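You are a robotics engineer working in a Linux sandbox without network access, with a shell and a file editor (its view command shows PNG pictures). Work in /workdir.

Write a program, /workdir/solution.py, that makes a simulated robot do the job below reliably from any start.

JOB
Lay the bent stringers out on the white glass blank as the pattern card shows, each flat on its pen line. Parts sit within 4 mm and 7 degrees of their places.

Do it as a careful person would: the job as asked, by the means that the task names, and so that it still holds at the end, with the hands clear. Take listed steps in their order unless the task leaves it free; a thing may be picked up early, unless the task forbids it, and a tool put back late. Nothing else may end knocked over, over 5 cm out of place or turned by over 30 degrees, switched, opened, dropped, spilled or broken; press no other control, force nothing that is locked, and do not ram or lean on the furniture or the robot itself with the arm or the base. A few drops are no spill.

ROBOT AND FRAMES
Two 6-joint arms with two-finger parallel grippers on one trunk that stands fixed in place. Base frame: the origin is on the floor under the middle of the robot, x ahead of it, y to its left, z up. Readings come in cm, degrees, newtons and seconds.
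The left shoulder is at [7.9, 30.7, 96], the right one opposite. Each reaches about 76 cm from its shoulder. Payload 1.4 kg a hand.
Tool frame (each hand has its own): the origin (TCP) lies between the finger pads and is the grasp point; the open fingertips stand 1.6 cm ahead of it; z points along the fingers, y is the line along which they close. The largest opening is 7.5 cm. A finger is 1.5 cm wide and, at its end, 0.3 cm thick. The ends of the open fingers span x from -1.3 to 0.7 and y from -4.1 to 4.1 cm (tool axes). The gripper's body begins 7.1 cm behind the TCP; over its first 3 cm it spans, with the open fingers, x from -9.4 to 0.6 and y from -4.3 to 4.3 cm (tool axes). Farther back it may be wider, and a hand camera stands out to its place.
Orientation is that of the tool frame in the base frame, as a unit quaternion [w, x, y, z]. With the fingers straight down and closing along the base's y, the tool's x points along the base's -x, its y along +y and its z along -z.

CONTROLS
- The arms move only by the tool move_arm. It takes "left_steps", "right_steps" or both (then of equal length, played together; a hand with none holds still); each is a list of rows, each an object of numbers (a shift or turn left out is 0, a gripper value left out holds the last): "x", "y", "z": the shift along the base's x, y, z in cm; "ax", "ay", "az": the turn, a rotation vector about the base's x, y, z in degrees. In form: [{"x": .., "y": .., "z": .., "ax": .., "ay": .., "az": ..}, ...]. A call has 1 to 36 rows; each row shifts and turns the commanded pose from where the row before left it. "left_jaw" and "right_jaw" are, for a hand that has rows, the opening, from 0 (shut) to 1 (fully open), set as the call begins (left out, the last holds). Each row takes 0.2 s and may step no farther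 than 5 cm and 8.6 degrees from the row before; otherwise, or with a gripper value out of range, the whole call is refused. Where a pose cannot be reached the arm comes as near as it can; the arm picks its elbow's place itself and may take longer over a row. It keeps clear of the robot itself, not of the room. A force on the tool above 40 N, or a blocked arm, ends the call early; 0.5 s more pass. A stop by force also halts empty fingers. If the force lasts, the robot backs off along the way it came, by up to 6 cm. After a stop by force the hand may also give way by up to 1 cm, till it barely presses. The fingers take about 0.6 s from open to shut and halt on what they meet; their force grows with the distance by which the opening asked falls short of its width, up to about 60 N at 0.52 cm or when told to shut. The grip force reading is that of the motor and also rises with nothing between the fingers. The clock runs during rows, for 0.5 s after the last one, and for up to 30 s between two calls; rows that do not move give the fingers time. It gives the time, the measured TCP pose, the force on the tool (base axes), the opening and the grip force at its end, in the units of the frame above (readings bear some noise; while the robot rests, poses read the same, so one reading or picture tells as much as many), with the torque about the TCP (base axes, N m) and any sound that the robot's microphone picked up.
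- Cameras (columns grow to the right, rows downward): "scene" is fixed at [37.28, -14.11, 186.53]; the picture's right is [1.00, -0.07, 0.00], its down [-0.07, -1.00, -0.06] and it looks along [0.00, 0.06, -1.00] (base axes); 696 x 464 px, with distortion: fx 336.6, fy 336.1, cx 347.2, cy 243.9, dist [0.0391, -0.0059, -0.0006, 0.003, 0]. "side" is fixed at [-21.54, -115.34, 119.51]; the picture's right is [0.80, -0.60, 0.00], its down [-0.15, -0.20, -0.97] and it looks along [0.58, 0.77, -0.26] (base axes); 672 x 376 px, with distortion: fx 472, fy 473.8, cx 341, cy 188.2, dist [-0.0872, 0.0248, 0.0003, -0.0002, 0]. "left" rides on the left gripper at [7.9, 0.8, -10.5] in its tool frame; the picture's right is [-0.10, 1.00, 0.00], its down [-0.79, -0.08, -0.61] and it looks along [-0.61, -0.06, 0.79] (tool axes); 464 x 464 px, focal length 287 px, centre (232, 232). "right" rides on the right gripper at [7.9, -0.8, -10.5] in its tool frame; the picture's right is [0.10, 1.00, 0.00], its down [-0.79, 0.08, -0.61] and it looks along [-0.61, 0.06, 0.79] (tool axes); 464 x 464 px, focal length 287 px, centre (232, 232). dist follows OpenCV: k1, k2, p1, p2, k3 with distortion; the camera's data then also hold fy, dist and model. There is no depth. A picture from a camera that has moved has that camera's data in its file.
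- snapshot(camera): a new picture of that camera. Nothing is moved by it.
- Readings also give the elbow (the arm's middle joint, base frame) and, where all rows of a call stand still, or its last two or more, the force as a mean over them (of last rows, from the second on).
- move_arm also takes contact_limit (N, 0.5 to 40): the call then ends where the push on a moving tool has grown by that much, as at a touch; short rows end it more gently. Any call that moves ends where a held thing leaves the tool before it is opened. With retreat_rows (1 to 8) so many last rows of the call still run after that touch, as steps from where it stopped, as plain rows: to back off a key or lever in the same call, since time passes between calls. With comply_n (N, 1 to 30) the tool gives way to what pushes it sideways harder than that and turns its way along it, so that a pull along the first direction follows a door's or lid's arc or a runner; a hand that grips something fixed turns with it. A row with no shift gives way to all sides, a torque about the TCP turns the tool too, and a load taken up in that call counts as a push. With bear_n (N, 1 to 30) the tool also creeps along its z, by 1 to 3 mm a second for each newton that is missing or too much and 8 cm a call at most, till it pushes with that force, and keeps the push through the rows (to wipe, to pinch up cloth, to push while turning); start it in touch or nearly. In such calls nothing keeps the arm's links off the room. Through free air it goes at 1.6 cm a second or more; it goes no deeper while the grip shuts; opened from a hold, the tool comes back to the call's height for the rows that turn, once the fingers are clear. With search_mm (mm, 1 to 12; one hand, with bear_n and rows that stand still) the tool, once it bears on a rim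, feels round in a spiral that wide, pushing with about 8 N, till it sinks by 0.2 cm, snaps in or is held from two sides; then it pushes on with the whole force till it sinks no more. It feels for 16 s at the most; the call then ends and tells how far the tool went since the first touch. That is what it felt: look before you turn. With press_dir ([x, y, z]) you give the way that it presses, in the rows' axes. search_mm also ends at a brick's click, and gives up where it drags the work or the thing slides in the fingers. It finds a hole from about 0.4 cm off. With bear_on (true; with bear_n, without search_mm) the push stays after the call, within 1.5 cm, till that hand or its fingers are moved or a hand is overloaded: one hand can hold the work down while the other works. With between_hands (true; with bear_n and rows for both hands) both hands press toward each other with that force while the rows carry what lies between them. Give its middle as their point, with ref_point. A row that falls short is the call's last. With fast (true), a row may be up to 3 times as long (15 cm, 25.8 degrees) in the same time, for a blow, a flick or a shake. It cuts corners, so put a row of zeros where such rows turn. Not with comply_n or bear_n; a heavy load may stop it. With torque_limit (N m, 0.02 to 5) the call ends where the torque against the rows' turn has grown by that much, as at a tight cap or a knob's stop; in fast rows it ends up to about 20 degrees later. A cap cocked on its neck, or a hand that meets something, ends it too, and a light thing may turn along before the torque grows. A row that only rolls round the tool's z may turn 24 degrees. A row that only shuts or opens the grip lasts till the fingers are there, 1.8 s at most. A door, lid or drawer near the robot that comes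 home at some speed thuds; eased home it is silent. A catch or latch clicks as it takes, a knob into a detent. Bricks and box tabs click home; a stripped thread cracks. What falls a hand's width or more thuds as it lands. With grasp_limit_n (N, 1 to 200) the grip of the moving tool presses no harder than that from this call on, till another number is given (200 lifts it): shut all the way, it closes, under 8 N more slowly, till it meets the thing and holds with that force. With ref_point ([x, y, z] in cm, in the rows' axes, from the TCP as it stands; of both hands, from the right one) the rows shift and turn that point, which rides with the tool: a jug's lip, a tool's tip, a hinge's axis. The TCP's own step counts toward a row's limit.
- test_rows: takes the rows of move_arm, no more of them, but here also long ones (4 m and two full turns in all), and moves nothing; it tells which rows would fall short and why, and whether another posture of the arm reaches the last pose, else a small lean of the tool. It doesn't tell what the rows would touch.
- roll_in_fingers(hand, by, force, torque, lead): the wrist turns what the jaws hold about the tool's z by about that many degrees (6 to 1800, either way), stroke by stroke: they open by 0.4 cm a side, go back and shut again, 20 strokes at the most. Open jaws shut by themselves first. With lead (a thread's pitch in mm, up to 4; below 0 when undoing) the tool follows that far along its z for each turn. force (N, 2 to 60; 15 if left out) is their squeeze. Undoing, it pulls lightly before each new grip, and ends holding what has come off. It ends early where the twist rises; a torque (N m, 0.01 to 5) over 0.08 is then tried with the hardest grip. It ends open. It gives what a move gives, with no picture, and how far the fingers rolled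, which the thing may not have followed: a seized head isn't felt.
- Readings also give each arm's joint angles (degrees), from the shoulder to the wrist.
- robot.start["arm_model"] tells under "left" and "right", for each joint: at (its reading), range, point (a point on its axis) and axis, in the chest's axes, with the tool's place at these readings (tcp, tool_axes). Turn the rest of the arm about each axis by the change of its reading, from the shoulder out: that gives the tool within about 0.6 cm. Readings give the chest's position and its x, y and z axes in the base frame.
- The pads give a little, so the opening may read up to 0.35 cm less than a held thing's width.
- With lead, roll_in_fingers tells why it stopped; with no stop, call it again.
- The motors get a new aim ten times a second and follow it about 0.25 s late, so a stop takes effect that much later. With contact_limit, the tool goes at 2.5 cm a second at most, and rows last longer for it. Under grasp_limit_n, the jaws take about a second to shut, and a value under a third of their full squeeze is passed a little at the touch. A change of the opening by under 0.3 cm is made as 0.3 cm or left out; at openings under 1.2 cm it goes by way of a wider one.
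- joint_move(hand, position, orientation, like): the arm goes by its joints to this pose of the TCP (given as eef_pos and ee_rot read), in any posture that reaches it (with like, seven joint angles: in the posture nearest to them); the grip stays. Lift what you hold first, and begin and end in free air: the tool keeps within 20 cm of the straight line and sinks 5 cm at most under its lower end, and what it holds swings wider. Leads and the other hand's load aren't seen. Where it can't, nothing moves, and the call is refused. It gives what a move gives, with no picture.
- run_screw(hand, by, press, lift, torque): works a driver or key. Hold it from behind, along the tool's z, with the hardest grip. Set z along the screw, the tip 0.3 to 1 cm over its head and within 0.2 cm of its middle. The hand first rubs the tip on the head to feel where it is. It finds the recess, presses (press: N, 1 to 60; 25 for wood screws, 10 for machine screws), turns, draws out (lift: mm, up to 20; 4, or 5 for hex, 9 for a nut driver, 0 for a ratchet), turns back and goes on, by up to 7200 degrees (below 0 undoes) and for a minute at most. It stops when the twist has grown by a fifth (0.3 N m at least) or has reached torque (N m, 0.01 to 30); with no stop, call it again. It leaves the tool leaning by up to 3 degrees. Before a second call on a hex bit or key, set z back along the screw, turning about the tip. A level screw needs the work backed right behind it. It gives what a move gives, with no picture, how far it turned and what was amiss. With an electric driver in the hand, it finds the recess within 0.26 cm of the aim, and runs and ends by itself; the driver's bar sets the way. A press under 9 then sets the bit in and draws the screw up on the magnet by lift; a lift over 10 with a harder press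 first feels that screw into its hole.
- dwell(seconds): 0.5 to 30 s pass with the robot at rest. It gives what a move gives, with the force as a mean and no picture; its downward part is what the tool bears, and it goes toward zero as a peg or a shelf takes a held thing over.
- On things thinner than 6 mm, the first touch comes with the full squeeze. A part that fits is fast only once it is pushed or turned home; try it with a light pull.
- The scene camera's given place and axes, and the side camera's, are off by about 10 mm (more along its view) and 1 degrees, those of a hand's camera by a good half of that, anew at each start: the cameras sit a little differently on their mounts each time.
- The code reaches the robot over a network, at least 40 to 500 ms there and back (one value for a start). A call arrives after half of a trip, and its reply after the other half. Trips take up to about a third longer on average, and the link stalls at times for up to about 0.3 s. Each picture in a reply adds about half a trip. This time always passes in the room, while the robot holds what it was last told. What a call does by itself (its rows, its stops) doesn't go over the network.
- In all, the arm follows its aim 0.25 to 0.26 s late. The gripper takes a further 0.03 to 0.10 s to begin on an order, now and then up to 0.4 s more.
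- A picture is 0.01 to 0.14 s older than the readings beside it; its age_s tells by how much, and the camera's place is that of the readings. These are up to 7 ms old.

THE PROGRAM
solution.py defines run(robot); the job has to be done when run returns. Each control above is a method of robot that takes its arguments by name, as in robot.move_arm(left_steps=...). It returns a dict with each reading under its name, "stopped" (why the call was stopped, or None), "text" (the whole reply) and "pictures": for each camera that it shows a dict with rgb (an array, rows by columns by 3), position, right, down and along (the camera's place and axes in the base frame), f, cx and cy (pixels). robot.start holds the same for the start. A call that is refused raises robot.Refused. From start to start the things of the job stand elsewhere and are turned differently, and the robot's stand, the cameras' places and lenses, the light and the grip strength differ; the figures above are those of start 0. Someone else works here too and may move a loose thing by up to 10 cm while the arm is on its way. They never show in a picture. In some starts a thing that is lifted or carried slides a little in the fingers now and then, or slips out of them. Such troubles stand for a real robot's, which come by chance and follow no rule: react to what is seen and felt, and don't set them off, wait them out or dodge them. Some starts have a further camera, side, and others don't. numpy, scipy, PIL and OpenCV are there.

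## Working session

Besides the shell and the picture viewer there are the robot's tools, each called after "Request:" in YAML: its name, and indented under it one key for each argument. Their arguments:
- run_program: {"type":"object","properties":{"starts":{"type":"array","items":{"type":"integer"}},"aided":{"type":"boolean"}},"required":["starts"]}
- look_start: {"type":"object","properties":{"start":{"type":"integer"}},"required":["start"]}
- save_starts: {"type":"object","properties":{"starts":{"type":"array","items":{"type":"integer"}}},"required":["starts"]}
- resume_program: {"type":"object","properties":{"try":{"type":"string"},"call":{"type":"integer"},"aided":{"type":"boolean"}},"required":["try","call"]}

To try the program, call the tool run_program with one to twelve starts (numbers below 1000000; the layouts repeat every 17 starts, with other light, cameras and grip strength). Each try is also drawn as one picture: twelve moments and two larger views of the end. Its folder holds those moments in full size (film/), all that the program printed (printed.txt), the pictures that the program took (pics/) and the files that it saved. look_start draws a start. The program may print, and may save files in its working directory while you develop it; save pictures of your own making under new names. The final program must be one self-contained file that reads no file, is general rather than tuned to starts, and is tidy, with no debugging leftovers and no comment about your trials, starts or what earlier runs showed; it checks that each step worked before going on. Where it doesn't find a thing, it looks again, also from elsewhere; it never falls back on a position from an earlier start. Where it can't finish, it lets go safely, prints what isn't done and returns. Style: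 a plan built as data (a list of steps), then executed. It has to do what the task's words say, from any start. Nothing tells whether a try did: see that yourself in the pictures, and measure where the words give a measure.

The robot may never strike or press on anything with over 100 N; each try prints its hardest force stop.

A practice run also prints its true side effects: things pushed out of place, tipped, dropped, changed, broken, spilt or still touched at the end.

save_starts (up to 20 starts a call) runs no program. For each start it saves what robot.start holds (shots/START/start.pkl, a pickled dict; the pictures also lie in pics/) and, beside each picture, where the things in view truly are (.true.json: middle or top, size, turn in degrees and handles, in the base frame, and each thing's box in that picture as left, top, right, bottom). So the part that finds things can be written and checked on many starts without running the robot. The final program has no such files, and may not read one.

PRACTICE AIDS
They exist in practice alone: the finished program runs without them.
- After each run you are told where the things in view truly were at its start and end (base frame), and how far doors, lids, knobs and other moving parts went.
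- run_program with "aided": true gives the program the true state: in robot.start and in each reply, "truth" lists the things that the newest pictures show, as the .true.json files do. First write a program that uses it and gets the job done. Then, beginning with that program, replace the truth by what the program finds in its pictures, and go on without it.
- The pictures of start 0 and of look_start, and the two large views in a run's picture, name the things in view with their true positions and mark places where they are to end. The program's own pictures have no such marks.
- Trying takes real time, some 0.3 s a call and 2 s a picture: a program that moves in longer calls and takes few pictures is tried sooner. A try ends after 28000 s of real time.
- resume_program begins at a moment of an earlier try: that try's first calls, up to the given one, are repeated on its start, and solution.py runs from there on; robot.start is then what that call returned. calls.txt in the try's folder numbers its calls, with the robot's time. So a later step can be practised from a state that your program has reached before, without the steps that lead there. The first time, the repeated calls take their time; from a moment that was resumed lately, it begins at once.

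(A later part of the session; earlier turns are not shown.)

```bash
cd /workdir/dev && sed -n 300,580p p7_job.py
```

```text
        return grip, pinch

    def lay_pose(self, arm, goal, grip, planned):
        """The tool's pose that holds the part just over its goal, as level as the arm can."""
        for share in (1, 0.6, 0.3, 0):
            R = between(planned, goal.T @ inv(grip), share)[:3, :3]
            lack = goal.T[:3, :3] @ (R @ grip[:3, :3]).T
            R = rz(math.atan2(lack[1, 0] - lack[0, 1], lack[0, 0] + lack[1, 1])) @ R
            T = pose(R, goal.T[:3, 3] - R @ grip[:3, 3])
            lowest = np.vstack([apply(T, fingertips(LET_GO)), apply(T @ grip, goal.shape) - (0, 0, ROD)])
            T = raised(T, DROP - ROD - (apply(inv(goal.T), lowest)[:, 2] * np.sign(goal.T[2, 2])).min())
            if ik(arm.hand, T)[1] > 0.05 and R[2, 2] < -0.6 and arm.room([T], LET_GO)[0] > 0:
                break
        return T

    def place(self, arm, move, grip, pinch):
        """Carries the held part over its goal, aims by what the camera shows, lets it go and sees how it lies."""
        part, goal, before = move.part, move.goal, self.blank
        planned, on_blank = goal.T @ inv(grip), inv(before) @ goal.T
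        T = self.lay_pose(arm, goal, grip, planned)
        arm.travel(arm.cleared(raised(T, HOVER), 0), onward=raised(T, 2.0))
        for attempt in range(5):
            self.check_hold(arm, part)
            part.T = arm.tool() @ grip
            view = self.look(arm)
            part.T = arm.tool() @ grip
            share = part.track(view, np.multiply(HELD, 0.4 if attempt else 1), arm.tool() @ pinch)
            if share < 0.6:
                part.T = arm.tool() @ grip
                share = part.track(view, np.multiply(HELD, 2.5), arm.tool() @ pinch)
            if share > 0.5:
                grip = inv(arm.tool()) @ part.T
            if goal.target is not None:
                goal.T = self.blank @ on_blank
            T = self.lay_pose(arm, goal, grip, planned)
            off = (arm.tool() @ grip - T @ grip)[:3, 3]
            note("hover", arm, share, off, gap(arm.tool(), T), grip)
            allowed = 0.4 if goal.target is None else 0.12 + 0.02 * attempt
            if np.linalg.norm(off[:2]) < allowed and off[2] < 0.2 and gap(arm.tool(), T)[1] < 2.5 or attempt == 4:
                break
            if off[2] > 0.8:
                arm.nudge(raised(T, 0.4))
            arm.settle(T, 0.08, 3)
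        arm.jaws(LET_GO, SQUEEZE)
        arm.load, self.held, part.T = arm.load[:0], None, goal.T
        above = arm.cleared(raised(T, HOVER))
        arm.nudge(raised(arm.tool(), 1.2), 0.5, still=0)
        arm.slide(above, still=0)
        arm.jaws(self.open_up(arm, above))
        view = self.look(arm)
        share = part.track(view, LOOSE if goal.target is None else LAID, pose(None, part.T[:3, 3]))
        part.stale, part.fresh, part.merit = share < 0.7, False, 1.0
        note("laid", self, move, share)

    def transfer(self, move):
        arm = self.use(move.hand)
        grip, pinch = self.pick(arm, move)
        if move.goal.target is None:
            self.parkings += 1
        else:
            self.tries[move.goal.target] += 1
        self.place(arm, move, grip, pinch)

    def let_go(self):
        """Sets down what the fingers hold, opens them and lifts them clear."""
        if self.held:
            (arm, part, grip), self.held = self.held, None
            part.T, low = arm.tool() @ grip, np.vstack([underside(LET_GO, 0.3), arm.load])
            if arm.opening > 0.1:
                arm.slide(raised(arm.tool(), 0.3 - headroom(arm.tool()[None], low, self.relief)[0]))
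            part.T = raised(part.T, self.relief.height(part.points()).max() + ROD - part.T[2, 3])
        for arm in self.arms.values():
            arm.load = arm.load[:0]
            if arm.opening < LET_GO - 0.2:
                arm.jaws(LET_GO, SQUEEZE)
            if gap(arm.cleared(arm.tool()), arm.tool())[0] > 0.6:
                arm.slide(arm.cleared(arm.tool()), 1.0)

    def attempt(self, action, *details):
        """Does something; after a trouble it lets go, finds the blank again if need be, and tells so."""
        try:
            return action(*details)
        except (Trouble, self.robot.Refused) as trouble:
            print("Trouble:", trouble)
            try:
                self.let_go()
                if isinstance(trouble, BlankMoved):
                    aside = self.aside()
                    self.find_blank(self.blank, 12)
                    self.home = self.home if aside else self.blank
            except (Trouble, self.robot.Refused) as further:
                print("Trouble:", further)
            return False

    def advance(self):
        """Makes the next move, or takes the look that it needs; tells whether nothing is left to do."""
        move, wanted = self.next_move(), [PATTERN[target][0] for target in self.free_lines()]
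        for part in self.parts:
            if part.stale and (self.in_the_way(part) or (part is move.part if move else part.kind in wanted)):
                self.seek(part)
                return False
        if move:
            self.transfer(move)
        return not move

    # Moving the blank

    def aside_pose(self):
        """The place for the blank that bares the most of what it has hidden so far, or None."""
        (x, y, _), turn, options = self.home[:3, 3], heading(self.blank), []
        loose = np.vstack([part.points() for part in self.parts if part not in self.laid().values()] + [np.zeros(3)])
        for dx, dy in itertools.product(np.arange(-12, 5, 1.5), np.arange(-33, 34, 1.5)):
            B = planar(x + dx, y + dy, turn, TABLE + 1.5)
            corners, bared = apply(B, blank_grid(5)), (beyond_blank(B, self.unseen) > 1.5).sum()
            on_card = apply(inv(self.relief.card), corners)
            if (bared > 5 and corners[:, 0].min() > BEAM[1, 0] + 0.5 and beyond_blank(B, loose).min() > 0.5
                    and not ((on_card[:, 0] > -1.5) & (abs(on_card[:, 1]) < CARD_HALF + 2)).any()):
                pitches = [hold_pitch(hand, (self.blank, B), self.relief.card) for hand in SIDE]
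                if None not in pitches:
                    options.append((bared - 150 * sum(map(abs, pitches)) - 2 * abs(dx) - 0.1 * abs(dy), x + dx, y + dy))
        resting = (resting_blank(x, y, turn, self.relief) for _, x, y in sorted(options, reverse=True)[:80])
        return next((B for B, firm in resting if firm), None)

    def carry_blank(self, goal):
        """Squeezes the blank between both hands, lifts it and sets it down at the goal."""
        pitches = {arm: hold_pitch(hand, (self.blank, goal), self.relief.card) or 0.0 for hand, arm in self.arms.items()}
        for arm, pitch in pitches.items():
            arm.travel(raised(blank_hold(self.blank, arm.hand, pitch, 1.0), 4), JAW)
        for arm in pitches:
            self.look(arm)
        start, self.checked = self.blank, False
        ground = Relief(self.world)
        ground.map = ground.fixed
        rise = {arm: max(-0.4, -headroom(blank_hold(start, arm.hand, pitch, 0.4)[None], outer_finger(arm.hand), ground)[0])
                for arm, pitch in pitches.items()}
        extra = {arm: np.zeros(3) for arm in pitches}

        def holds(B, out, up):
            return {arm: raised(blank_hold(B, arm.hand, pitch, out), up + rise[arm]) for arm, pitch in pitches.items()}

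        def go(B, out, up=0.0, step=0.5):
            slide({arm: arm.aim(shifted(T, extra[arm])) for arm, T in holds(B, out, up).items()}, step, still=2)
            note("blank", out, up, *[(arm.tool()[:3, 3] - T[:3, 3], arm.force.round(0)) for arm, T in holds(B, 0, up).items()])

        def make_up(B, up):
            """Adds to the commands what the hands lack of their places, except along the squeeze; tells whether they still hold."""
            lack, across = np.array([T[:3, 3] - arm.tool()[:3, 3] for arm, T in holds(B, 0, up).items()]), squared(B)[:3, 1]
            inward = lack @ across
            for arm, d in zip(pitches, lack - np.outer(inward - inward.mean(), across)):
                extra[arm] = np.clip(extra[arm] + 0.8 * d, -2, 2)
            return inward[0] - inward[1] < 1.4 * INSET

        go(start, 0.9, 0.8, 1.0)
        make_up(start, 0.8)
        go(start, 0.9, -0.25)
        go(start, -INSET, -0.25)
        level = [planar(*B[:2, 3], heading(B), max(start[2, 3], goal[2, 3], TABLE + 1.5) + LIFT - 0.7) for B in (start, goal)]
        legs = int(gap(*level)[0] / 8) + 1
        way = [between(start, level[0], 0.5), level[0], level[0]] + [between(*level, (k + 1) / legs) for k in range(legs)]
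        at, doubt = start, 2
        for B in way + [level[1], raised(goal, 0.6)]:
            go(B, -INSET, step=1.0 if gap(at, B)[0] > 4 else 0.4)
            if not make_up(B, 0):
                print("Trouble: the blank slipped from the hands")
                goal, doubt = resting_blank(*between(at, B, 0.5)[:2, 3], heading(at), self.relief)[0], 7
                break
            at = B
        else:
            go(goal, -INSET, -0.5, 0.3)
            for arm in pitches:
                extra[arm][2] = 0
            go(goal, 0.9, 0.1)
        slide({arm: arm.aim(raised(arm.tool(), 5)) for arm in pitches}, 1.0)
        self.find_blank(goal, doubt)

    # The steps of the plan; each tells whether it worked

    def stand_aside(self):
        self.let_go()
        for arm in self.arms.values():
            arm.travel(arm.rest, JAW)
        return True

    def find_bench(self):
        """Finds the blank and the two slabs roughly, in the fixed camera's picture or else in the hands'."""
        layout = find_layout([View(self.robot.snapshot(camera="scene")["pictures"]["scene"])])
        if layout is None:
            views = self.both_tour(IN_FRONT, OVERVIEW, 32)
            for view in views:
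                self.world.hide_fingers(view, 22)
            layout = find_layout(views)
        for name, (x, y, turn) in zip(("left", "blank", "right"), layout or ()):
            T = planar(x, y, turn - np.pi / 2, TABLE + (0.85 if name == "blank" else SLAB_THICK))
            self.world.put(name, blank_at(T, pen=False) if name == "blank" else slab_at(T))
        return layout is not None

    def survey(self):
        """Looks over the whole table, and works out where everything is."""
        views = self.both_tour(self.world.middle(), SURVEY, 26)
        build_world(self.world, views)
        self.blank = self.home = self.world.pose("blank")
        self.unseen = apply(self.home, blank_grid(1.0))
        self.take_in(views, self.world.middle() + (2.5, 0), np.array([19.5, 49]))
        return bool(self.parts)

    def lay_out(self):
        """Lays all the parts that are known and free on their lines."""
        return any(self.attempt(self.advance) for _ in range(60))

    def look_again(self):
        """If lines are free, and not for want of pinned parts, looks over the table anew and lays out what shows."""
        if not self.free_lines() or len(self.unseen) and any(map(self.pinned, self.parts)):
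            return True
        self.surveys += 1
        stations = [(ahead + 2 * (-1) ** self.surveys, out + 2, -azimuth) for ahead, out, azimuth in SURVEY]
        self.study(self.both_tour(self.world.middle(), stations, 24), self.world.middle() + (2.5, 0), (19.5, 49))
        return self.lay_out()

    def uncover(self):
        """While lines are bare, sets the blank aside and lays out what lay under it."""
        for _ in range(3):
            goal = self.aside_pose() if len(self.laid(ROUGH)) < len(PATTERN) else None
            if goal is None:
                break
            self.carry_blank(goal)
            self.study(self.both_tour(self.home[:3, 3], WIDE_LOOK[:4], 24), self.home[:3, 3], 14)
            self.lay_out()
            self.unseen = self.unseen[beyond_blank(self.blank, self.unseen) < 1.5]
        return True

    def put_back(self):
        """Returns the blank to where it lay."""
        if self.aside():
            self.carry_blank(planar(*self.home[:2, 3], heading(self.home), TABLE + MAT_THICK + BLANK_THICK))
        return not self.aside()

    def check(self):
        """Looks at the laid parts from all sides, and sets right those that are off."""
        if not self.checked:
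            self.study(self.both_tour(self.blank[:3, 3], BLANK_LOOK, 22), self.blank[:3, 3], 13)
            self.checked = True
            note("check", self)
        return self.lay_out()

    def done(self):
        return self.checked and not self.free_lines()


def outer_finger(hand):
    """Points on the end and the outside of the open finger that faces away from the robot's middle."""
    return np.array([(x, SIDE[hand] * (JAW / 2 + y), z) for z in (TIP, 1.2, 0.8, 0.4, 0, -0.6)
                     for back, front, thick in [finger_profile(z)] for x in np.linspace(back, front, 5) for y in (0, thick)])


PREPARE = [("move the hands aside", Job.stand_aside),
           ("find the blank and the slabs", Job.find_bench),
           ("survey the table", Job.survey)]
WORK = [("lay the stringers out", Job.lay_out),
        ("look again for missing stringers", Job.look_again),
        ("fetch stringers from under the blank", Job.uncover),
        ("put the blank back", Job.put_back),
        ("check the pattern", Job.check)]
PLAN = PREPARE + 3 * WORK


def run(robot):
    job = Job(robot)
    for name, step in PLAN:
        if job.done():
            break
        note("STEP", name)
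        if not any(job.attempt(step, job) for _ in range(3)):
            print("Not done:", name)
            if (name, step) in PREPARE:
                break
    job.attempt(job.stand_aside)
    note("end", job)
    if job.blank is not None:
        for target in job.free_lines():
            print(f"Not done: a {PATTERN[target][0]} line has no stringer on it")
```

```bash
cd /workdir/runs && ls; for r in 019_start17 019_start18 019_start25 019_start27 019_start19 018_start9; do echo == $r; grep -n -E "^\[[0-9]+\] (blank|find_blank|##|STEP)" $r/debug.txt | cut -c1-220 | head -70; done; cat /tmp/replay.log
```

```text
002_start1
003_start0
004_start10
004_start6
005_start0
005_start1
005_start10
005_start15
005_start2
005_start3
005_start8
005_start9
006_start13
007_start13
007_start8
008_start13
008_start8
009_start0
009_start1
009_start2
009_start3
009_start4
009_start5
009_start6
009_start7
010_start10
010_start11
010_start12
010_start14
010_start15
010_start16
010_start9
011_start13
012_start13
013_start2
014_start2
015_start2
016_start0
017_start13
017_start3
018_start3
018_start9
019_start17
019_start18
019_start19
019_start23
019_start25
019_start27
019_start28
019_start32
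== 019_start17
1:[0] STEP move the hands aside
2:[2] STEP find the blank and the slabs
3:[3] STEP survey the table
5:[64] STEP lay the stringers out
14:[97] ## Trouble: the fingers do not hold the green stringer; they are 0.00 cm apart
17:[106] ## Trouble: the fingers do not hold the red stringer; they are 0.91 cm apart
74:[346] ## Trouble: the fingers do not hold the green stringer; they are 0.00 cm apart
77:[356] ## Trouble: the fingers do not hold the red stringer; they are 0.00 cm apart
79:[360] ## Trouble: the blue stringer is not where it was
96:[425] ## Trouble: the red stringer is not where it was
100:[435] ## Trouble: the blank is not where it was
101:[448] find_blank [ 46.76 -11.17  74.84] 0.9013236888134935
105:[451] ## Trouble: the blank is not where it was
106:[464] find_blank [ 46.53 -11.45  74.86] 0.9011982548335986
110:[467] ## Trouble: the blank is not where it was
111:[480] find_blank [ 46.77 -11.19  74.87] 0.9002715389394004
137:[555] ## Trouble: the fingers do not hold the red stringer; they are 0.03 cm apart
146:[586] STEP look again for missing stringers
149:[647] STEP fetch stringers from under the blank
150:[652] blank 0.9 0.8 (array([0.1 , 1.05, 0.19]), array([-1., -0.,  3.])) (array([-0.25, -1.12, -0.21]), array([-0.,  0.,  1.]))
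151:[653] blank 0.9 -0.25 (array([ 0.  ,  1.02, -0.  ]), array([-8.,  5.,  6.])) (array([-0.31, -1.06,  0.22]), array([-1., -2.,  4.]))
152:[654] blank -5.0 -0.25 (array([-0.49, -0.36, -0.83]), array([-8., 22., 28.])) (array([-0.33,  0.27, -0.66]), array([ -3., -22.,  29.]))
153:[655] blank -5.0 0.0 (array([-0.41, -0.64, -2.17]), array([ 9., 11.,  3.])) (array([ 0.03,  1.81, -1.9 ]), array([  4., -10.,  -1.]))
154:[656] blank -5.0 0.0 (array([-0.56, -1.11, -1.26]), array([ 2., 12., -8.])) (array([ 0.07,  1.32, -0.66]), array([ -3., -11.,  -6.]))
155:[657] blank -5.0 0.0 (array([-0.37, -1.24, -0.78]), array([ 0., 13., -5.])) (array([ 0.17,  1.25, -0.4 ]), array([ -3., -11.,  -6.]))
156:[658] blank -5.0 0.0 (array([-0.23, -1.26, -0.19]), array([-6., 20., -4.])) (array([ 1.02,  1.01, -0.24]), array([  3., -12.,  -5.]))
157:[659] blank -5.0 0.0 (array([-0.07, -1.07, -0.63]), array([-0., 15., -3.])) (array([ 0.67,  1.23, -0.1 ]), array([  2., -12.,  -6.]))
158:[660] blank -5.0 0.0 (array([-0.29, -1.12, -0.67]), array([ 1., 12., -2.])) (array([ 0.4 ,  1.16, -0.02]), array([  3., -12.,  -5.]))
159:[661] blank -5.0 0.0 (array([-1.04, -0.59, -0.81]), array([7., 4., 4.])) (array([0.16, 1.72, 0.16]), array([ -1., -10.,  -2.]))
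160:[662] blank -5.0 -0.5 (array([-0.77, -0.82, -0.01]), array([-6., 17., 14.])) (array([0.14, 1.35, 0.21]), array([-1., -7., -0.]))
161:[663] blank 0.9 0.1 (array([-0.34,  0.48, -0.11]), array([-1.,  5., 15.])) (array([-0.68, -1.96, -0.43]), array([-4.,  3.,  0.]))
162:[678] find_blank [ 42.3  -25.4   75.76] 0.7695458742399708
186:[749] ## Trouble: the blank is not where it was
187:[765] find_blank [ 41.94 -25.27  75.9 ] 0.7816048236317265
212:[840] ## Trouble: the fingers do not hold the orange stringer; they are 0.38 cm apart
214:[845] ## Trouble: the black stringer is not where it was
260:[1020] STEP put the blank back
261:[1025] blank 0.9 0.8 (array([0.13, 0.89, 0.26]), array([ 1., -0.,  2.])) (array([-0.1 , -1.21, -0.23]), array([-0., -0.,  2.]))
262:[1026] blank 0.9 -0.25 (array([0.04, 0.98, 0.19]), array([-5.,  5.,  7.])) (array([-0.13, -1.12,  0.08]), array([ 0., -0.,  2.]))
263:[1027] ## Trouble: the arm stopped: stopped in row 14 (left hand): the force on the tool passed its limit at 40 N (the readings are from after the stop); the commanded pose is now the measured one
265:[1034] blank 0.9 0.8 (array([-0.15,  0.53, -0.06]), array([ 1., -1.,  3.])) (array([-0.21, -0.86,  0.14]), array([-1.,  0.,  1.]))
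266:[1035] blank 0.9 -0.25 (array([-0.19,  0.64,  0.16]), array([-3.,  3.,  8.])) (array([-0.32, -0.86,  0.11]), array([-0., -0.,  2.]))
267:[1036] ## Trouble: the arm stopped: stopped in row 13 (left hand): the force on the tool passed its limit at 40 N (the readings are from after the stop); the commanded pose is now the measured one
268:[1044] blank 0.9 0.8 (array([-0.13,  0.57, -0.06]), array([-2.,  2.,  1.])) (array([-0.15, -0.73,  0.18]), array([-0.,  0.,  2.]))
269:[1045] blank 0.9 -0.25 (array([-0.18,  0.59,  0.17]), array([-0.,  1.,  6.])) (array([-0.12, -0.65,  0.2 ]), array([0., 0., 2.]))
270:[1046] blank -5.0 -0.25 (array([-0.36, -1.36, -0.41]), array([-7., 25., 24.])) (array([-0.28,  1.26, -1.18]), array([ -1., -20.,  14.]))
271:[1047] blank -5.0 0.0 (array([-0.28, -1.43, -1.91]), array([-0., 15.,  3.])) (array([ 0.  ,  1.25, -1.88]), array([ -4., -13.,  -2.]))
272:[1048] blank -5.0 0.0 (array([-1.23, -0.54, -1.95]), array([-1., 14., -7.])) (array([ 1.1 ,  2.1 , -0.36]), array([  2., -12.,  -5.]))
273:[1049] blank -5.0 0.0 (array([-0.49, -1.19, -1.05]), array([-8., 21., -4.])) (array([ 0.72,  1.41, -0.12]), array([  3., -13.,  -5.]))
274:[1050] blank -5.0 0.0 (array([-0.27, -1.01, -1.71]), array([11.,  4., -6.])) (array([-0.64,  1.85,  0.26]), array([ -2., -12.,  -2.]))
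275:[1051] blank -5.0 0.0 (array([ 0.11, -1.46, -1.3 ]), array([11.,  6., -6.])) (array([-0.46,  1.5 ,  0.17]), array([ -6., -13.,  -1.]))
276:[1052] blank -5.0 0.0 (array([-0.06, -1.38, -1.25]), array([12.,  7., -6.])) (array([ 0.1 ,  1.4 , -0.11]), array([ -9., -12.,  -1.]))
277:[1053] blank -5.0 0.0 (array([-0.01, -1.44, -0.49]), array([ 3., 12., -2.])) (array([0.13, 1.3 , 0.22]), array([ -3., -12.,  -1.]))
278:[1054] blank -5.0 -0.5 (array([-0.05, -1.42, -0.05]), array([ 6., 12.,  9.])) (array([0.1 , 1.29, 0.57]), array([ -8., -12.,  14.]))
279:[1055] blank 0.9 0.1 (array([ 0.23, -0.11, -0.13]), array([-1.,  3.,  7.])) (array([ 0.36, -1.09,  0.54]), array([-1.,  2.,  4.]))
280:[1070] find_blank [ 46.79 -11.2   74.8 ] 0.9005452424637835
286:[1070] STEP check the pattern
315:[1185] ## Trouble: the fingers do not hold the blue stringer; they are 0.00 cm apart
329:[1251] STEP lay the stringers out
330:[1251] STEP look again for missing stringers
331:[1251] STEP fetch stringers from under the blank
332:[1251] STEP put the blank back
333:[1251] STEP check the pattern
== 019_start18
1:[0] STEP move the hands aside
2:[2] STEP find the blank and the slabs
3:[3] STEP survey the table
5:[64] STEP lay the stringers out
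104:[445] STEP look again for missing stringers
106:[506] STEP fetch stringers from under the blank
107:[511] blank 0.9 0.8 (array([-0.12,  1.07, -0.01]), array([-3.,  2.,  2.])) (array([ 0.12, -1.29,  0.32]), array([-2., -1.,  2.]))
108:[512] blank 0.9 -0.25 (array([-0.16,  1.12,  0.21]), array([-0.,  1.,  6.])) (array([ 0.09, -1.27,  0.24]), array([-0., -2.,  6.]))
109:[513] ## Trouble: the arm stopped: stopped in row 14 (left hand): the force on the tool passed its limit at 40 N (the readings are from after the stop); the commanded pose is now the measured one
111:[520] blank 0.9 0.8 (array([-0.31,  0.57, -0.19]), array([-1.,  0.,  1.])) (array([ 0.  , -0.83,  0.09]), array([-0., -1.,  2.]))
112:[521] blank 0.9 -0.25 (array([-0.35,  0.59,  0.2 ]), array([-6.,  3.,  6.])) (array([-0.09, -0.81,  0.24]), array([-3., -4.,  6.]))
113:[522] ## Trouble: the arm stopped: stopped in row 13 (left hand): the force on the tool passed its limit at 40 N (the readings are from after the stop); the commanded pose is now the measured one
115:[529] blank 0.9 0.8 (array([-0.25,  0.6 ,  0.04]), array([-1.,  1.,  2.])) (array([-0.11, -0.82,  0.1 ]), array([-3., -1.,  2.]))
116:[530] blank 0.9 -0.25 (array([-0.33,  0.62,  0.21]), array([-4.,  2.,  8.])) (array([-0.07, -0.76,  0.24]), array([-6., -3.,  6.]))
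117:[531] ## Trouble: the arm stopped: stopped in row 12 (left hand): the force on the tool passed its limit at 40 N (the readings are from after the stop); the commanded pose is now the measured one
118:[533] ## Not done: fetch stringers from under the blank
119:[533] STEP put the blank back
120:[533] STEP check the pattern
123:[547] STEP lay the stringers out
124:[547] STEP look again for missing stringers
134:[635] STEP fetch stringers from under the blank
135:[640] blank 0.9 0.8 (array([-0.19,  0.63, -0.12]), array([-2.,  0.,  2.])) (array([-0.25, -0.73,  0.03]), array([2., 0., 1.]))
136:[641] blank 0.9 -0.25 (array([-0.24,  0.62,  0.2 ]), array([-7.,  3.,  7.])) (array([-0.17, -0.68,  0.31]), array([-6., -3.,  6.]))
137:[642] ## Trouble: the arm stopped: stopped in row 12 (left hand): the force on the tool passed its limit at 40 N (the readings are from after the stop); the commanded pose is now the measured one
138:[649] blank 0.9 0.8 (array([-0.19,  0.64, -0.02]), array([-0.,  1.,  3.])) (array([-0.11, -0.73,  0.09]), array([-3., -1.,  1.]))
139:[650] blank 0.9 -0.25 (array([-0.3 ,  0.61,  0.19]), array([-4.,  3.,  9.])) (array([-0.12, -0.71,  0.23]), array([-2., -2.,  6.]))
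140:[651] ## Trouble: the arm stopped: stopped in row 11 (left hand): the force on the tool passed its limit at 40 N (the readings are from after the stop); the commanded pose is now the measured one
141:[659] blank 0.9 0.8 (array([-0.25,  0.54, -0.13]), array([-2.,  0.,  2.])) (array([-0.11, -0.87,  0.01]), array([-1., -0.,  2.]))
142:[660] blank 0.9 -0.25 (array([-0.35,  0.54,  0.25]), array([-6.,  2.,  9.])) (array([-0.18, -0.82,  0.24]), array([-7., -3.,  7.]))
143:[661] ## Trouble: the arm stopped: stopped in row 12 (left hand): the force on the tool passed its limit at 40 N (the readings are from after the stop); the commanded pose is now the measured one
144:[663] ## Not done: fetch stringers from under the blank
145:[663] STEP put the blank back
146:[663] STEP check the pattern
149:[677] STEP lay the stringers out
150:[677] STEP look again for missing stringers
152:[738] STEP fetch stringers from under the blank
153:[743] blank 0.9 0.8 (array([-0.23,  0.66, -0.05]), array([ 0., -0.,  2.])) (array([-0.09, -0.78,  0.03]), array([-0., -0.,  1.]))
154:[744] blank 0.9 -0.25 (array([-0.33,  0.6 ,  0.28]), array([-4.,  2.,  9.])) (array([-0.2 , -0.76,  0.24]), array([-1., -2.,  6.]))
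155:[745] ## Trouble: the arm stopped: stopped in row 12 (left hand): the force on the tool passed its limit at 40 N (the readings are from after the stop); the commanded pose is now the measured one
156:[752] blank 0.9 0.8 (array([-0.29,  0.62, -0.13]), array([-0.,  0.,  1.])) (array([-0.06, -0.71,  0.07]), array([-1., -0.,  1.]))
157:[753] blank 0.9 -0.25 (array([-0.37,  0.59,  0.14]), array([-6.,  3.,  8.])) (array([-0.22, -0.7 ,  0.24]), array([-6., -3.,  7.]))
158:[754] ## Trouble: the arm stopped: stopped in row 12 (left hand): the force on the tool passed its limit at 40 N (the readings are from after the stop); the commanded pose is now the measured one
159:[761] blank 0.9 0.8 (array([-0.22,  0.59,  0.02]), array([-1.,  1.,  2.])) (array([-0.11, -0.69,  0.07]), array([-2., -1.,  3.]))
160:[762] blank 0.9 -0.25 (array([-0.31,  0.64,  0.19]), array([-6.,  4., 10.])) (array([-0.15, -0.66,  0.24]), array([-6., -2.,  7.]))
161:[763] ## Trouble: the arm stopped: stopped in row 11 (left hand): the force on the tool passed its limit at 40 N (the readings are from after the stop); the commanded pose is now the measured one
162:[765] ## Not done: fetch stringers from under the blank
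163:[765] STEP put the blank back
164:[765] STEP check the pattern
168:[782] ## Not done: a red line has no stringer on it
169:[782] ## Not done: a red line has no stringer on it
== 019_start25
1:[0] STEP move the hands aside
2:[2] STEP find the blank and the slabs
3:[3] STEP survey the table
5:[64] STEP lay the stringers out
21:[126] ## Trouble: the arm stopped: stopped in row 2 (right hand): the force on the tool passed its limit at 40 N (the readings are from after the stop); the commanded pose is now the measured one
40:[190] ## Trouble: the blank is not where it was
41:[203] find_blank [ 32.13 -12.8   75.15] 0.8908383949769397
44:[205] ## Trouble: the black stringer is not where it was
81:[342] ## Trouble: the black stringer is not where it was
89:[371] STEP look again for missing stringers
90:[396] ## Trouble: the right arm fell short
94:[465] ## Trouble: the arm stopped: stopped in row 1 (right hand): the force on the tool passed its limit at 40 N (the readings are from after the stop); the commanded pose is now the measured one
97:[487] STEP fetch stringers from under the blank
99:[492] blank 0.9 0.8 (array([-0.55,  1.08, -0.39]), array([-1.,  0.,  2.])) (array([ 0.34, -1.08,  0.07]), array([ 0., -1.,  1.]))
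100:[493] blank 0.9 -0.25 (array([-0.63,  1.12,  0.25]), array([-2.,  8., 14.])) (array([ 0.27, -1.06,  0.2 ]), array([-3., -1.,  9.]))
101:[494] ## Trouble: the arm stopped: stopped in row 8 (left hand): the force on the tool passed its limit at 43 N (the readings are from after the stop); the commanded pose is now the measured one
103:[501] blank 0.9 0.8 (array([-0.36,  0.78, -0.11]), array([-1.,  0.,  1.])) (array([ 0.14, -0.79, -0.04]), array([-1.,  0.,  1.]))
104:[502] blank 0.9 -0.25 (array([-0.59,  0.81,  0.28]), array([-2.,  7., 11.])) (array([ 0.11, -0.69,  0.3 ]), array([-3., -2.,  9.]))
105:[503] ## Trouble: the arm stopped: stopped in row 8 (left hand): the force on the tool passed its limit at 43 N (the readings are from after the stop); the commanded pose is now the measured one
107:[510] blank 0.9 0.8 (array([-0.55,  0.77, -0.17]), array([-0.,  0.,  3.])) (array([ 0.  , -0.86, -0.02]), array([-1.,  0.,  2.]))
108:[511] blank 0.9 -0.25 (array([-0.73,  0.83,  0.24]), array([-1.,  5., 11.])) (array([ 0.07, -0.82,  0.28]), array([-3., -3., 12.]))
109:[512] ## Trouble: the arm stopped: stopped in row 9 (left hand): the force on the tool passed its limit at 41 N (the readings are from after the stop); the commanded pose is now the measured one
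110:[514] ## Not done: fetch stringers from under the blank
111:[514] STEP put the blank back
112:[514] STEP check the pattern
115:[528] STEP lay the stringers out
116:[528] STEP look again for missing stringers
117:[553] ## Trouble: the right arm fell short
124:[635] STEP fetch stringers from under the blank
125:[640] blank 0.9 0.8 (array([-0.39,  0.83,  0.  ]), array([-1.,  1.,  4.])) (array([ 0.25, -0.78, -0.03]), array([ 1., -0.,  2.]))
126:[641] blank 0.9 -0.25 (array([-0.58,  0.81,  0.27]), array([-1.,  9., 15.])) (array([ 0.24, -0.75,  0.28]), array([-3., -2.,  8.]))
127:[642] ## Trouble: the arm stopped: stopped in row 7 (left hand): the force on the tool passed its limit at 42 N (the readings are from after the stop); the commanded pose is now the measured one
< truncated lines 199-256 >
...[496] ## Trouble: the arm stopped: stopped in row 10 (right hand): the force on the tool passed its limit at 41 N (the readings are from after the stop); the commanded pose is now the measured one
141:[503] blank 0.9 0.8 (array([0.16, 0.88, 0.08]), array([-1.,  0.,  2.])) (array([-0.54, -0.59, -0.27]), array([0., 0., 2.]))
142:[504] blank 0.9 -0.25 (array([0.11, 0.85, 0.12]), array([-6.,  6.,  5.])) (array([-0.59, -0.59,  0.3 ]), array([-3., -1., 10.]))
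143:[505] ## Trouble: the arm stopped: stopped in row 11 (right hand): the force on the tool passed its limit at 42 N (the readings are from after the stop); the commanded pose is now the measured one
144:[507] ## Not done: fetch stringers from under the blank
145:[507] STEP put the blank back
147:[512] blank 0.9 0.8 (array([0.33, 1.12, 0.01]), array([-2.,  1.,  1.])) (array([-0.65, -0.68, -0.2 ]), array([-2.,  1.,  2.]))
148:[513] blank 0.9 -0.25 (array([0.24, 0.88, 0.15]), array([ 6., -0.,  6.])) (array([-0.52, -0.68,  0.23]), array([-5., -2., 10.]))
149:[514] ## Trouble: the arm stopped: stopped in row 12 (right hand): the force on the tool passed its limit at 42 N (the readings are from after the stop); the commanded pose is now the measured one
151:[523] blank 0.9 0.8 (array([ 0.32,  1.09, -0.03]), array([0., 1., 2.])) (array([-0.52, -0.54, -0.18]), array([ 1., -0.,  1.]))
152:[524] blank 0.9 -0.25 (array([0.16, 0.98, 0.11]), array([-7.,  6.,  6.])) (array([-0.5 , -0.7 ,  0.19]), array([-4., -1.,  6.]))
153:[525] ## Trouble: the arm stopped: stopped in row 13 (right hand): the force on the tool passed its limit at 41 N (the readings are from after the stop); the commanded pose is now the measured one
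155:[533] blank 0.9 0.8 (array([0.16, 0.82, 0.05]), array([ 0., -0.,  2.])) (array([-0.51, -0.51, -0.06]), array([-1.,  0.,  1.]))
156:[534] blank 0.9 -0.25 (array([0.13, 0.81, 0.03]), array([-6.,  5.,  3.])) (array([-0.55, -0.46,  0.4 ]), array([-5., -1., 13.]))
157:[535] ## Trouble: the arm stopped: stopped in row 11 (right hand): the force on the tool passed its limit at 42 N (the readings are from after the stop); the commanded pose is now the measured one
158:[537] ## Not done: put the blank back
159:[537] STEP check the pattern
173:[578] ## Trouble: the black stringer is not where it was
176:[594] STEP lay the stringers out
177:[594] STEP look again for missing stringers
178:[594] STEP fetch stringers from under the blank
179:[599] blank 0.9 0.8 (array([0.01, 0.69, 0.09]), array([-1., -0.,  2.])) (array([-0.59, -0.74, -0.16]), array([-0.,  0.,  2.]))
180:[600] blank 0.9 -0.25 (array([0.01, 0.71, 0.2 ]), array([-6.,  4.,  5.])) (array([-0.38, -0.73, -0.15]), array([-4.,  1.,  2.]))
181:[601] blank -5.0 -0.25 (array([-0.59, -1.08, -0.46]), array([ 6., 17., 23.])) (array([ 0.1 ,  1.38, -1.01]), array([ -6., -19.,  22.]))
182:[602] blank -5.0 0.0 (array([-0.47, -1.03, -2.06]), array([12.,  8.,  2.])) (array([ 0.21,  1.46, -2.29]), array([ -4., -12.,  -7.]))
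183:[603] blank -5.0 0.0 (array([-0.61, -1.05, -1.29]), array([ 5., 13., -7.])) (array([ 0.28,  1.46, -0.35]), array([ -4., -11.,  -5.]))
184:[604] blank -5.0 0.0 (array([-0.41, -1.17, -0.49]), array([-0., 18., -5.])) (array([ 0.36,  1.31, -0.25]), array([ -6., -12.,  -6.]))
185:[605] blank -5.0 0.0 (array([-0.54, -1.12, -0.73]), array([11.,  7., -6.])) (array([-0.21,  1.42,  0.13]), array([ -9., -13.,  -1.]))
186:[606] blank -5.0 0.0 (array([-0.16, -1.6 , -0.41]), array([10.,  8., -6.])) (array([-0.12,  0.94, -0.22]), array([ -9., -15.,  -2.]))
187:[607] blank -5.0 0.0 (array([ 0.11, -1.59, -0.08]), array([ 9., 10., -6.])) (array([ 0.55,  0.85, -0.3 ]), array([-10., -16.,  -3.]))
188:[608] blank -5.0 0.0 (array([ 0.25, -1.42,  0.09]), array([ 8., 10., -5.])) (array([ 0.55,  1.04, -0.49]), array([-10., -15.,  -4.]))
189:[609] blank -5.0 0.0 (array([-0.4 , -1.25,  0.06]), array([ 8., 10., -6.])) (array([ 0.34,  1.04, -0.51]), array([-2., -9., -2.]))
190:[610] blank -5.0 0.0 (array([-0.32, -1.36,  0.56]), array([ 3., 10., -2.])) (array([ 0.11,  1.01, -0.36]), array([-4., -9., -1.]))
191:[611] blank -5.0 -0.5 (array([-0.44, -1.24,  0.1 ]), array([ 2.,  9., -1.])) (array([ 0.15,  1.06, -0.36]), array([ -8., -13.,  -2.]))
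192:[612] blank 0.9 0.1 (array([-0.48,  0.77,  0.13]), array([-4., -3.,  2.])) (array([ 0.67, -0.71, -0.58]), array([ 5.,  3., -2.]))
193:[627] find_blank [43.2  13.97 76.3 ] 0.7208116469234118
206:[665] ## Trouble: the right arm fell short
214:[690] STEP put the blank back
215:[695] blank 0.9 0.8 (array([-0.12,  0.66,  0.02]), array([-1., -0.,  2.])) (array([-0.47, -1.24,  0.08]), array([-2., -2.,  2.]))
216:[696] blank 0.9 -0.25 (array([-0.11,  0.58,  0.57]), array([ 4.,  2., 10.])) (array([-0.34, -1.05, -0.03]), array([-5., -2.,  2.]))
217:[697] blank -5.0 -0.25 (array([-0.63, -1.43, -0.69]), array([ 4., 17., 13.])) (array([ 0.11,  1.63, -1.22]), array([ -6., -18.,   7.]))
218:[698] blank -5.0 0.0 (array([-0.4 , -1.64, -1.74]), array([ 5., 12., -6.])) (array([ 0.02,  1.51, -2.39]), array([ -2., -11.,  -5.]))
== 019_start19
1:[0] STEP move the hands aside
2:[2] STEP find the blank and the slabs
3:[3] STEP survey the table
5:[64] STEP lay the stringers out
89:[379] ## Trouble: the fingers do not hold the black stringer; they are 0.00 cm apart
102:[430] STEP look again for missing stringers
133:[585] STEP fetch stringers from under the blank
134:[590] blank 0.9 0.8 (array([-0.01,  1.26, -0.07]), array([-2.,  1.,  1.])) (array([-0.12, -1.34,  0.13]), array([-1.,  0.,  1.]))
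135:[591] blank 0.9 -0.25 (array([-0.06,  1.23,  0.24]), array([-6.,  2.,  6.])) (array([-0.13, -1.33,  0.18]), array([ 2., -1.,  5.]))
136:[592] blank -5.0 -0.25 (array([-0.3 , -0.54, -0.42]), array([-5., 20., 21.])) (array([ 0.05,  1.81, -0.26]), array([ -5., -16.,  16.]))
137:[593] blank -5.0 0.0 (array([-0.21, -0.66, -2.1 ]), array([ 7., 12., -1.])) (array([ 0.11,  1.79, -2.02]), array([  1., -11.,  -2.]))
138:[594] blank -5.0 0.0 (array([-0.26, -1.48, -0.8 ]), array([ 1., 13., -7.])) (array([-0.38,  1.02, -0.79]), array([ -2., -12.,  -7.]))
139:[595] blank -5.0 0.0 (array([-0.24, -1.35, -0.58]), array([ 2., 12., -8.])) (array([0.09, 1.08, 0.04]), array([ -4., -14.,  -4.]))
140:[596] blank -5.0 0.0 (array([-0.25, -1.13,  0.  ]), array([-4., 16., -3.])) (array([-0.03,  1.26,  0.02]), array([  4., -11.,  -5.]))
141:[597] blank -5.0 0.0 (array([-0.33, -1.24, -0.18]), array([-5., 16., -4.])) (array([ 0.46,  1.05, -0.  ]), array([  5., -11.,  -5.]))
142:[598] blank -5.0 0.0 (array([-0.38, -1.  , -0.34]), array([ 5.,  8., -3.])) (array([0.63, 1.19, 0.13]), array([  3., -10.,  -5.]))
143:[599] blank -5.0 0.0 (array([-0.06, -0.98, -0.43]), array([ 4.,  7., -4.])) (array([0.69, 1.17, 0.08]), array([  2., -10.,  -5.]))
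144:[600] blank -5.0 0.0 (array([-0.5 , -0.78, -1.02]), array([ 4.,  7., -5.])) (array([0.08, 1.41, 0.09]), array([  5., -10.,  -5.]))
145:[601] blank -5.0 0.0 (array([-0.3 , -0.93, -0.81]), array([ 7.,  4., -4.])) (array([0.03, 1.28, 0.48]), array([-2., -9., -1.]))
146:[602] blank -5.0 -0.5 (array([-0.1 , -1.01, -0.01]), array([3., 9., 5.])) (array([0.04, 1.12, 0.3 ]), array([ -3., -10.,   7.]))
147:[603] blank 0.9 0.1 (array([ 1.31,  0.46, -0.62]), array([ 7., -6., -2.])) (array([-0.54, -1.74, -0.03]), array([-5.,  3.,  2.]))
148:[618] find_blank [ 40.9  -23.78  76.3 ] 0.6657233684934778
169:[675] ## Trouble: the blank is not where it was
170:[691] find_blank [ 40.78 -23.79  76.38] 0.6612760599699828
182:[708] ## Trouble: the blank is not where it was
183:[724] find_blank [ 40.58 -23.55  76.37] 0.6634831181367132
188:[724] STEP put the blank back
190:[729] blank 0.9 0.8 (array([-0.02,  0.89,  0.02]), array([-1.,  1.,  2.])) (array([-0.23, -1.39,  0.05]), array([ 1., -0.,  2.]))
191:[730] blank 0.9 -0.25 (array([ 0.1 ,  1.08, -0.02]), array([-0., -0.,  2.])) (array([-0.17, -1.22, -0.01]), array([ 0., -0.,  2.]))
192:[731] blank -5.0 -0.25 (array([-0.06, -2.21, -0.97]), array([-5., 17.,  9.])) (array([-0.03,  0.67, -0.9 ]), array([ -0., -20.,  16.]))
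193:[732] blank -5.0 0.0 (array([-0.08, -2.1 , -2.09]), array([ 5.,  4., -3.])) (array([ 0.11,  0.78, -1.92]), array([  1., -16.,  -7.]))
194:[733] blank -5.0 0.0 (array([-0.65, -0.57, -1.49]), array([ 6.,  4., -7.])) (array([ 0.63,  2.11, -0.29]), array([-1., -9., -7.]))
195:[734] blank -5.0 0.0 (array([-0.28, -1.08, -0.56]), array([-6., 19., -4.])) (array([0.62, 1.64, 0.01]), array([  4., -10.,  -5.]))
196:[735] blank -5.0 0.0 (array([-0.52, -1.14, -1.06]), array([ 6.,  4., -6.])) (array([0.04, 1.6 , 0.4 ]), array([ -6., -11.,  -3.]))
197:[736] blank -5.0 0.0 (array([-0.27, -1.22, -1.04]), array([ 8.,  5., -6.])) (array([-0.06,  1.62,  0.11]), array([ -7., -11.,  -3.]))
198:[737] blank -5.0 0.0 (array([-0.09, -1.56, -0.9 ]), array([ 6.,  6., -5.])) (array([-0.17,  1.31, -0.11]), array([ -7., -13.,  -3.]))
199:[738] blank -5.0 0.0 (array([ 0.07, -1.71, -0.66]), array([ 7.,  8., -5.])) (array([-0.04,  1.23, -0.07]), array([-10., -13.,  -2.]))
200:[739] blank -5.0 0.0 (array([ 0.07, -1.55, -0.62]), array([ 8.,  8., -5.])) (array([ 0.06,  1.39, -0.  ]), array([-10., -14.,  -3.]))
201:[740] blank -5.0 0.0 (array([-0.05, -1.53, -0.08]), array([ 1., 11., -1.])) (array([-0.17,  1.38,  0.1 ]), array([  0., -11.,  -2.]))
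202:[741] blank -5.0 -0.5 (array([-0.11, -1.49,  0.32]), array([-6., 13.,  8.])) (array([-0.13,  1.39,  0.43]), array([ -8., -14.,   7.]))
203:[742] blank 0.9 0.1 (array([0.07, 0.07, 0.2 ]), array([-4., -2.,  5.])) (array([ 0.18, -0.22,  0.36]), array([4., 4., 1.]))
204:[757] find_blank [48.9   0.47 74.8 ] 0.8838796746643909
206:[757] STEP check the pattern
217:[796] STEP lay the stringers out
218:[796] STEP look again for missing stringers
219:[796] STEP fetch stringers from under the blank
220:[796] STEP put the blank back
221:[796] STEP check the pattern
229:[827] STEP lay the stringers out
230:[827] STEP look again for missing stringers
231:[827] STEP fetch stringers from under the blank
232:[827] STEP put the blank back
233:[827] STEP check the pattern
== 018_start9
1:[0] STEP move the hands aside
2:[2] STEP find the blank and the slabs
3:[3] STEP survey the table
5:[64] STEP lay the stringers out
47:[214] ## Trouble: the fingers do not hold the green stringer; they are 0.00 cm apart
85:[353] ## Trouble: the fingers do not hold the green stringer; they are 0.00 cm apart
100:[413] STEP look again for missing stringers
107:[501] STEP fetch stringers from under the blank
108:[506] blank 0.9 0.8 (array([0.12, 1.19, 0.19]), array([1., 0., 3.])) (array([-0.08, -1.1 , -0.01]), array([-1.,  0.,  2.]))
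109:[507] blank 0.9 -0.25 (array([-0.12,  1.18,  0.26]), array([-3.,  4.,  8.])) (array([-0.06, -1.17,  0.27]), array([-2., -1.,  9.]))
110:[508] blank -5.0 -0.25 (array([-0.31, -0.01, -0.6 ]), array([ 1., 21., 28.])) (array([-0.42,  0.17, -0.7 ]), array([  3., -22.,  26.]))
111:[509] blank -5.0 0.0 (array([-0.28, -1.21, -1.93]), array([ 0., 14.,  1.])) (array([ 0.38,  1.22, -2.08]), array([  1., -15.,  -7.]))
112:[510] blank -5.0 0.0 (array([-0.59, -0.89, -1.41]), array([-1., 10., -9.])) (array([ 0.23,  1.52, -0.43]), array([  1., -12.,  -6.]))
113:[511] blank -5.0 0.0 (array([-0.29, -1.03, -0.31]), array([-7., 17., -4.])) (array([ 0.24,  1.3 , -0.06]), array([  4., -12.,  -5.]))
114:[512] blank -5.0 0.0 (array([-0.04, -1.01, -0.47]), array([ 6.,  5., -5.])) (array([-0.57,  1.26,  0.18]), array([ -1., -12.,  -4.]))
115:[513] blank -5.0 0.0 (array([ 0.15, -1.11, -0.44]), array([ 5.,  8., -6.])) (array([-0.69,  1.17,  0.03]), array([ -5., -15.,  -2.]))
116:[514] blank -5.0 0.0 (array([ 0.05, -1.4 , -0.26]), array([ 4., 10., -6.])) (array([-0.01,  0.98,  0.03]), array([ -6., -16.,  -2.]))
117:[515] blank -5.0 0.0 (array([ 0.64, -1.6 , -0.14]), array([ 4., 12., -6.])) (array([-0.1 ,  0.8 , -0.26]), array([ -7., -17.,  -4.]))
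118:[516] blank -5.0 0.0 (array([-0.07, -1.3 ,  0.03]), array([ 5., 11., -7.])) (array([-0.12,  1.14, -0.13]), array([ -7., -18.,  -4.]))
119:[517] blank -5.0 0.0 (array([-0.03, -1.31,  0.36]), array([ 0., 12., -1.])) (array([-0.14,  1.06,  0.07]), array([  1., -11.,   0.]))
120:[518] blank -5.0 -0.5 (array([-0.02, -1.24,  0.38]), array([ 0., 12.,  8.])) (array([-0.1 ,  1.19,  0.21]), array([ -3., -16.,   4.]))
121:[519] blank 0.9 0.1 (array([ 0.41,  1.06, -0.17]), array([-5., -1.,  2.])) (array([ 0.52, -1.06, -0.6 ]), array([ 5.,  2., -2.]))
122:[534] find_blank [39.1   9.71 76.3 ] 0.7101689957294214
150:[585] ## Trouble: the blank is not where it was
151:[601] find_blank [39.19  9.76 76.45] 0.7237135106314276
174:[635] ## Trouble: the blank is not where it was
175:[651] find_blank [38.97  9.62 76.37] 0.7079050362218823
245:[857] STEP put the blank back
247:[862] blank 0.9 0.8 (array([ 0.1 ,  1.08, -0.02]), array([-1.,  0.,  2.])) (array([ 0.19, -1.15, -0.12]), array([-1.,  0.,  1.]))
248:[863] blank 0.9 -0.25 (array([-0.03,  1.08, -0.01]), array([-2.,  2.,  3.])) (array([ 0.09, -1.09, -0.1 ]), array([0., 0., 2.]))
249:[864] blank -5.0 -0.25 (array([-0.15, -1.06, -0.73]), array([ 0., 20., 21.])) (array([-0.28,  2.03, -1.12]), array([ -1., -16.,   7.]))
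250:[865] blank -5.0 0.0 (array([-0.09, -1.04, -1.85]), array([ 5., 16., -0.])) (array([-0.42,  2.01, -2.24]), array([ -0., -11.,  -7.]))
251:[866] blank -5.0 0.0 (array([ 0.12, -1.9 , -0.47]), array([ 6., 11., -6.])) (array([-0.45,  1.17, -0.64]), array([  1., -12.,  -6.]))
252:[867] blank -5.0 0.0 (array([ 0.21, -1.71, -0.04]), array([ 6., 12., -6.])) (array([-0.15,  1.31, -0.05]), array([ -7., -16.,  -3.]))
253:[868] blank -5.0 0.0 (array([-0.53, -1.59,  0.26]), array([ 2., 12., -3.])) (array([-0.2 ,  1.32, -0.36]), array([ 6., -8., -5.]))
254:[869] blank -5.0 0.0 (array([ 0.03, -1.37, -0.05]), array([-5., 16., -3.])) (array([ 0.29,  1.56, -0.29]), array([ -1., -12.,  -6.]))
255:[870] blank -5.0 0.0 (array([-0.2 , -1.32, -0.08]), array([-6., 16., -4.])) (array([ 0.52,  1.57, -0.06]), array([ -3., -11.,  -4.]))
256:[871] blank -5.0 0.0 (array([ 0.04, -1.24, -0.15]), array([-7., 18., -5.])) (array([ 0.45,  1.69, -0.09]), array([  4., -11.,  -5.]))
257:[872] blank -5.0 0.0 (array([-0.02, -1.3 , -0.12]), array([-8., 18., -3.])) (array([ 0.15,  1.63, -0.  ]), array([  5., -12.,  -4.]))
258:[873] blank -5.0 0.0 (array([-0.14, -1.34,  0.1 ]), array([-0., 12., -2.])) (array([0.05, 1.59, 0.43]), array([  0., -11.,  -1.]))
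259:[874] blank -5.0 -0.5 (array([-0.13, -1.38,  0.56]), array([-4., 15.,  7.])) (array([0.1 , 1.5 , 0.35]), array([  0., -11.,   6.]))
260:[875] blank 0.9 0.1 (array([ 0.26, -0.03,  0.54]), array([-1., -1.,  5.])) (array([ 0.07, -0.43,  0.34]), array([-2.,  4.,  5.]))
261:[890] find_blank [ 39.1  -17.29  74.8 ] 0.9036339603188248
265:[890] STEP check the pattern
273:[924] STEP lay the stringers out
274:[924] STEP look again for missing stringers
275:[924] STEP fetch stringers from under the blank
276:[924] STEP put the blank back
277:[924] STEP check the pattern
019_start32 end of 584, 169 events
019_start23 end of 669, 181 events
```

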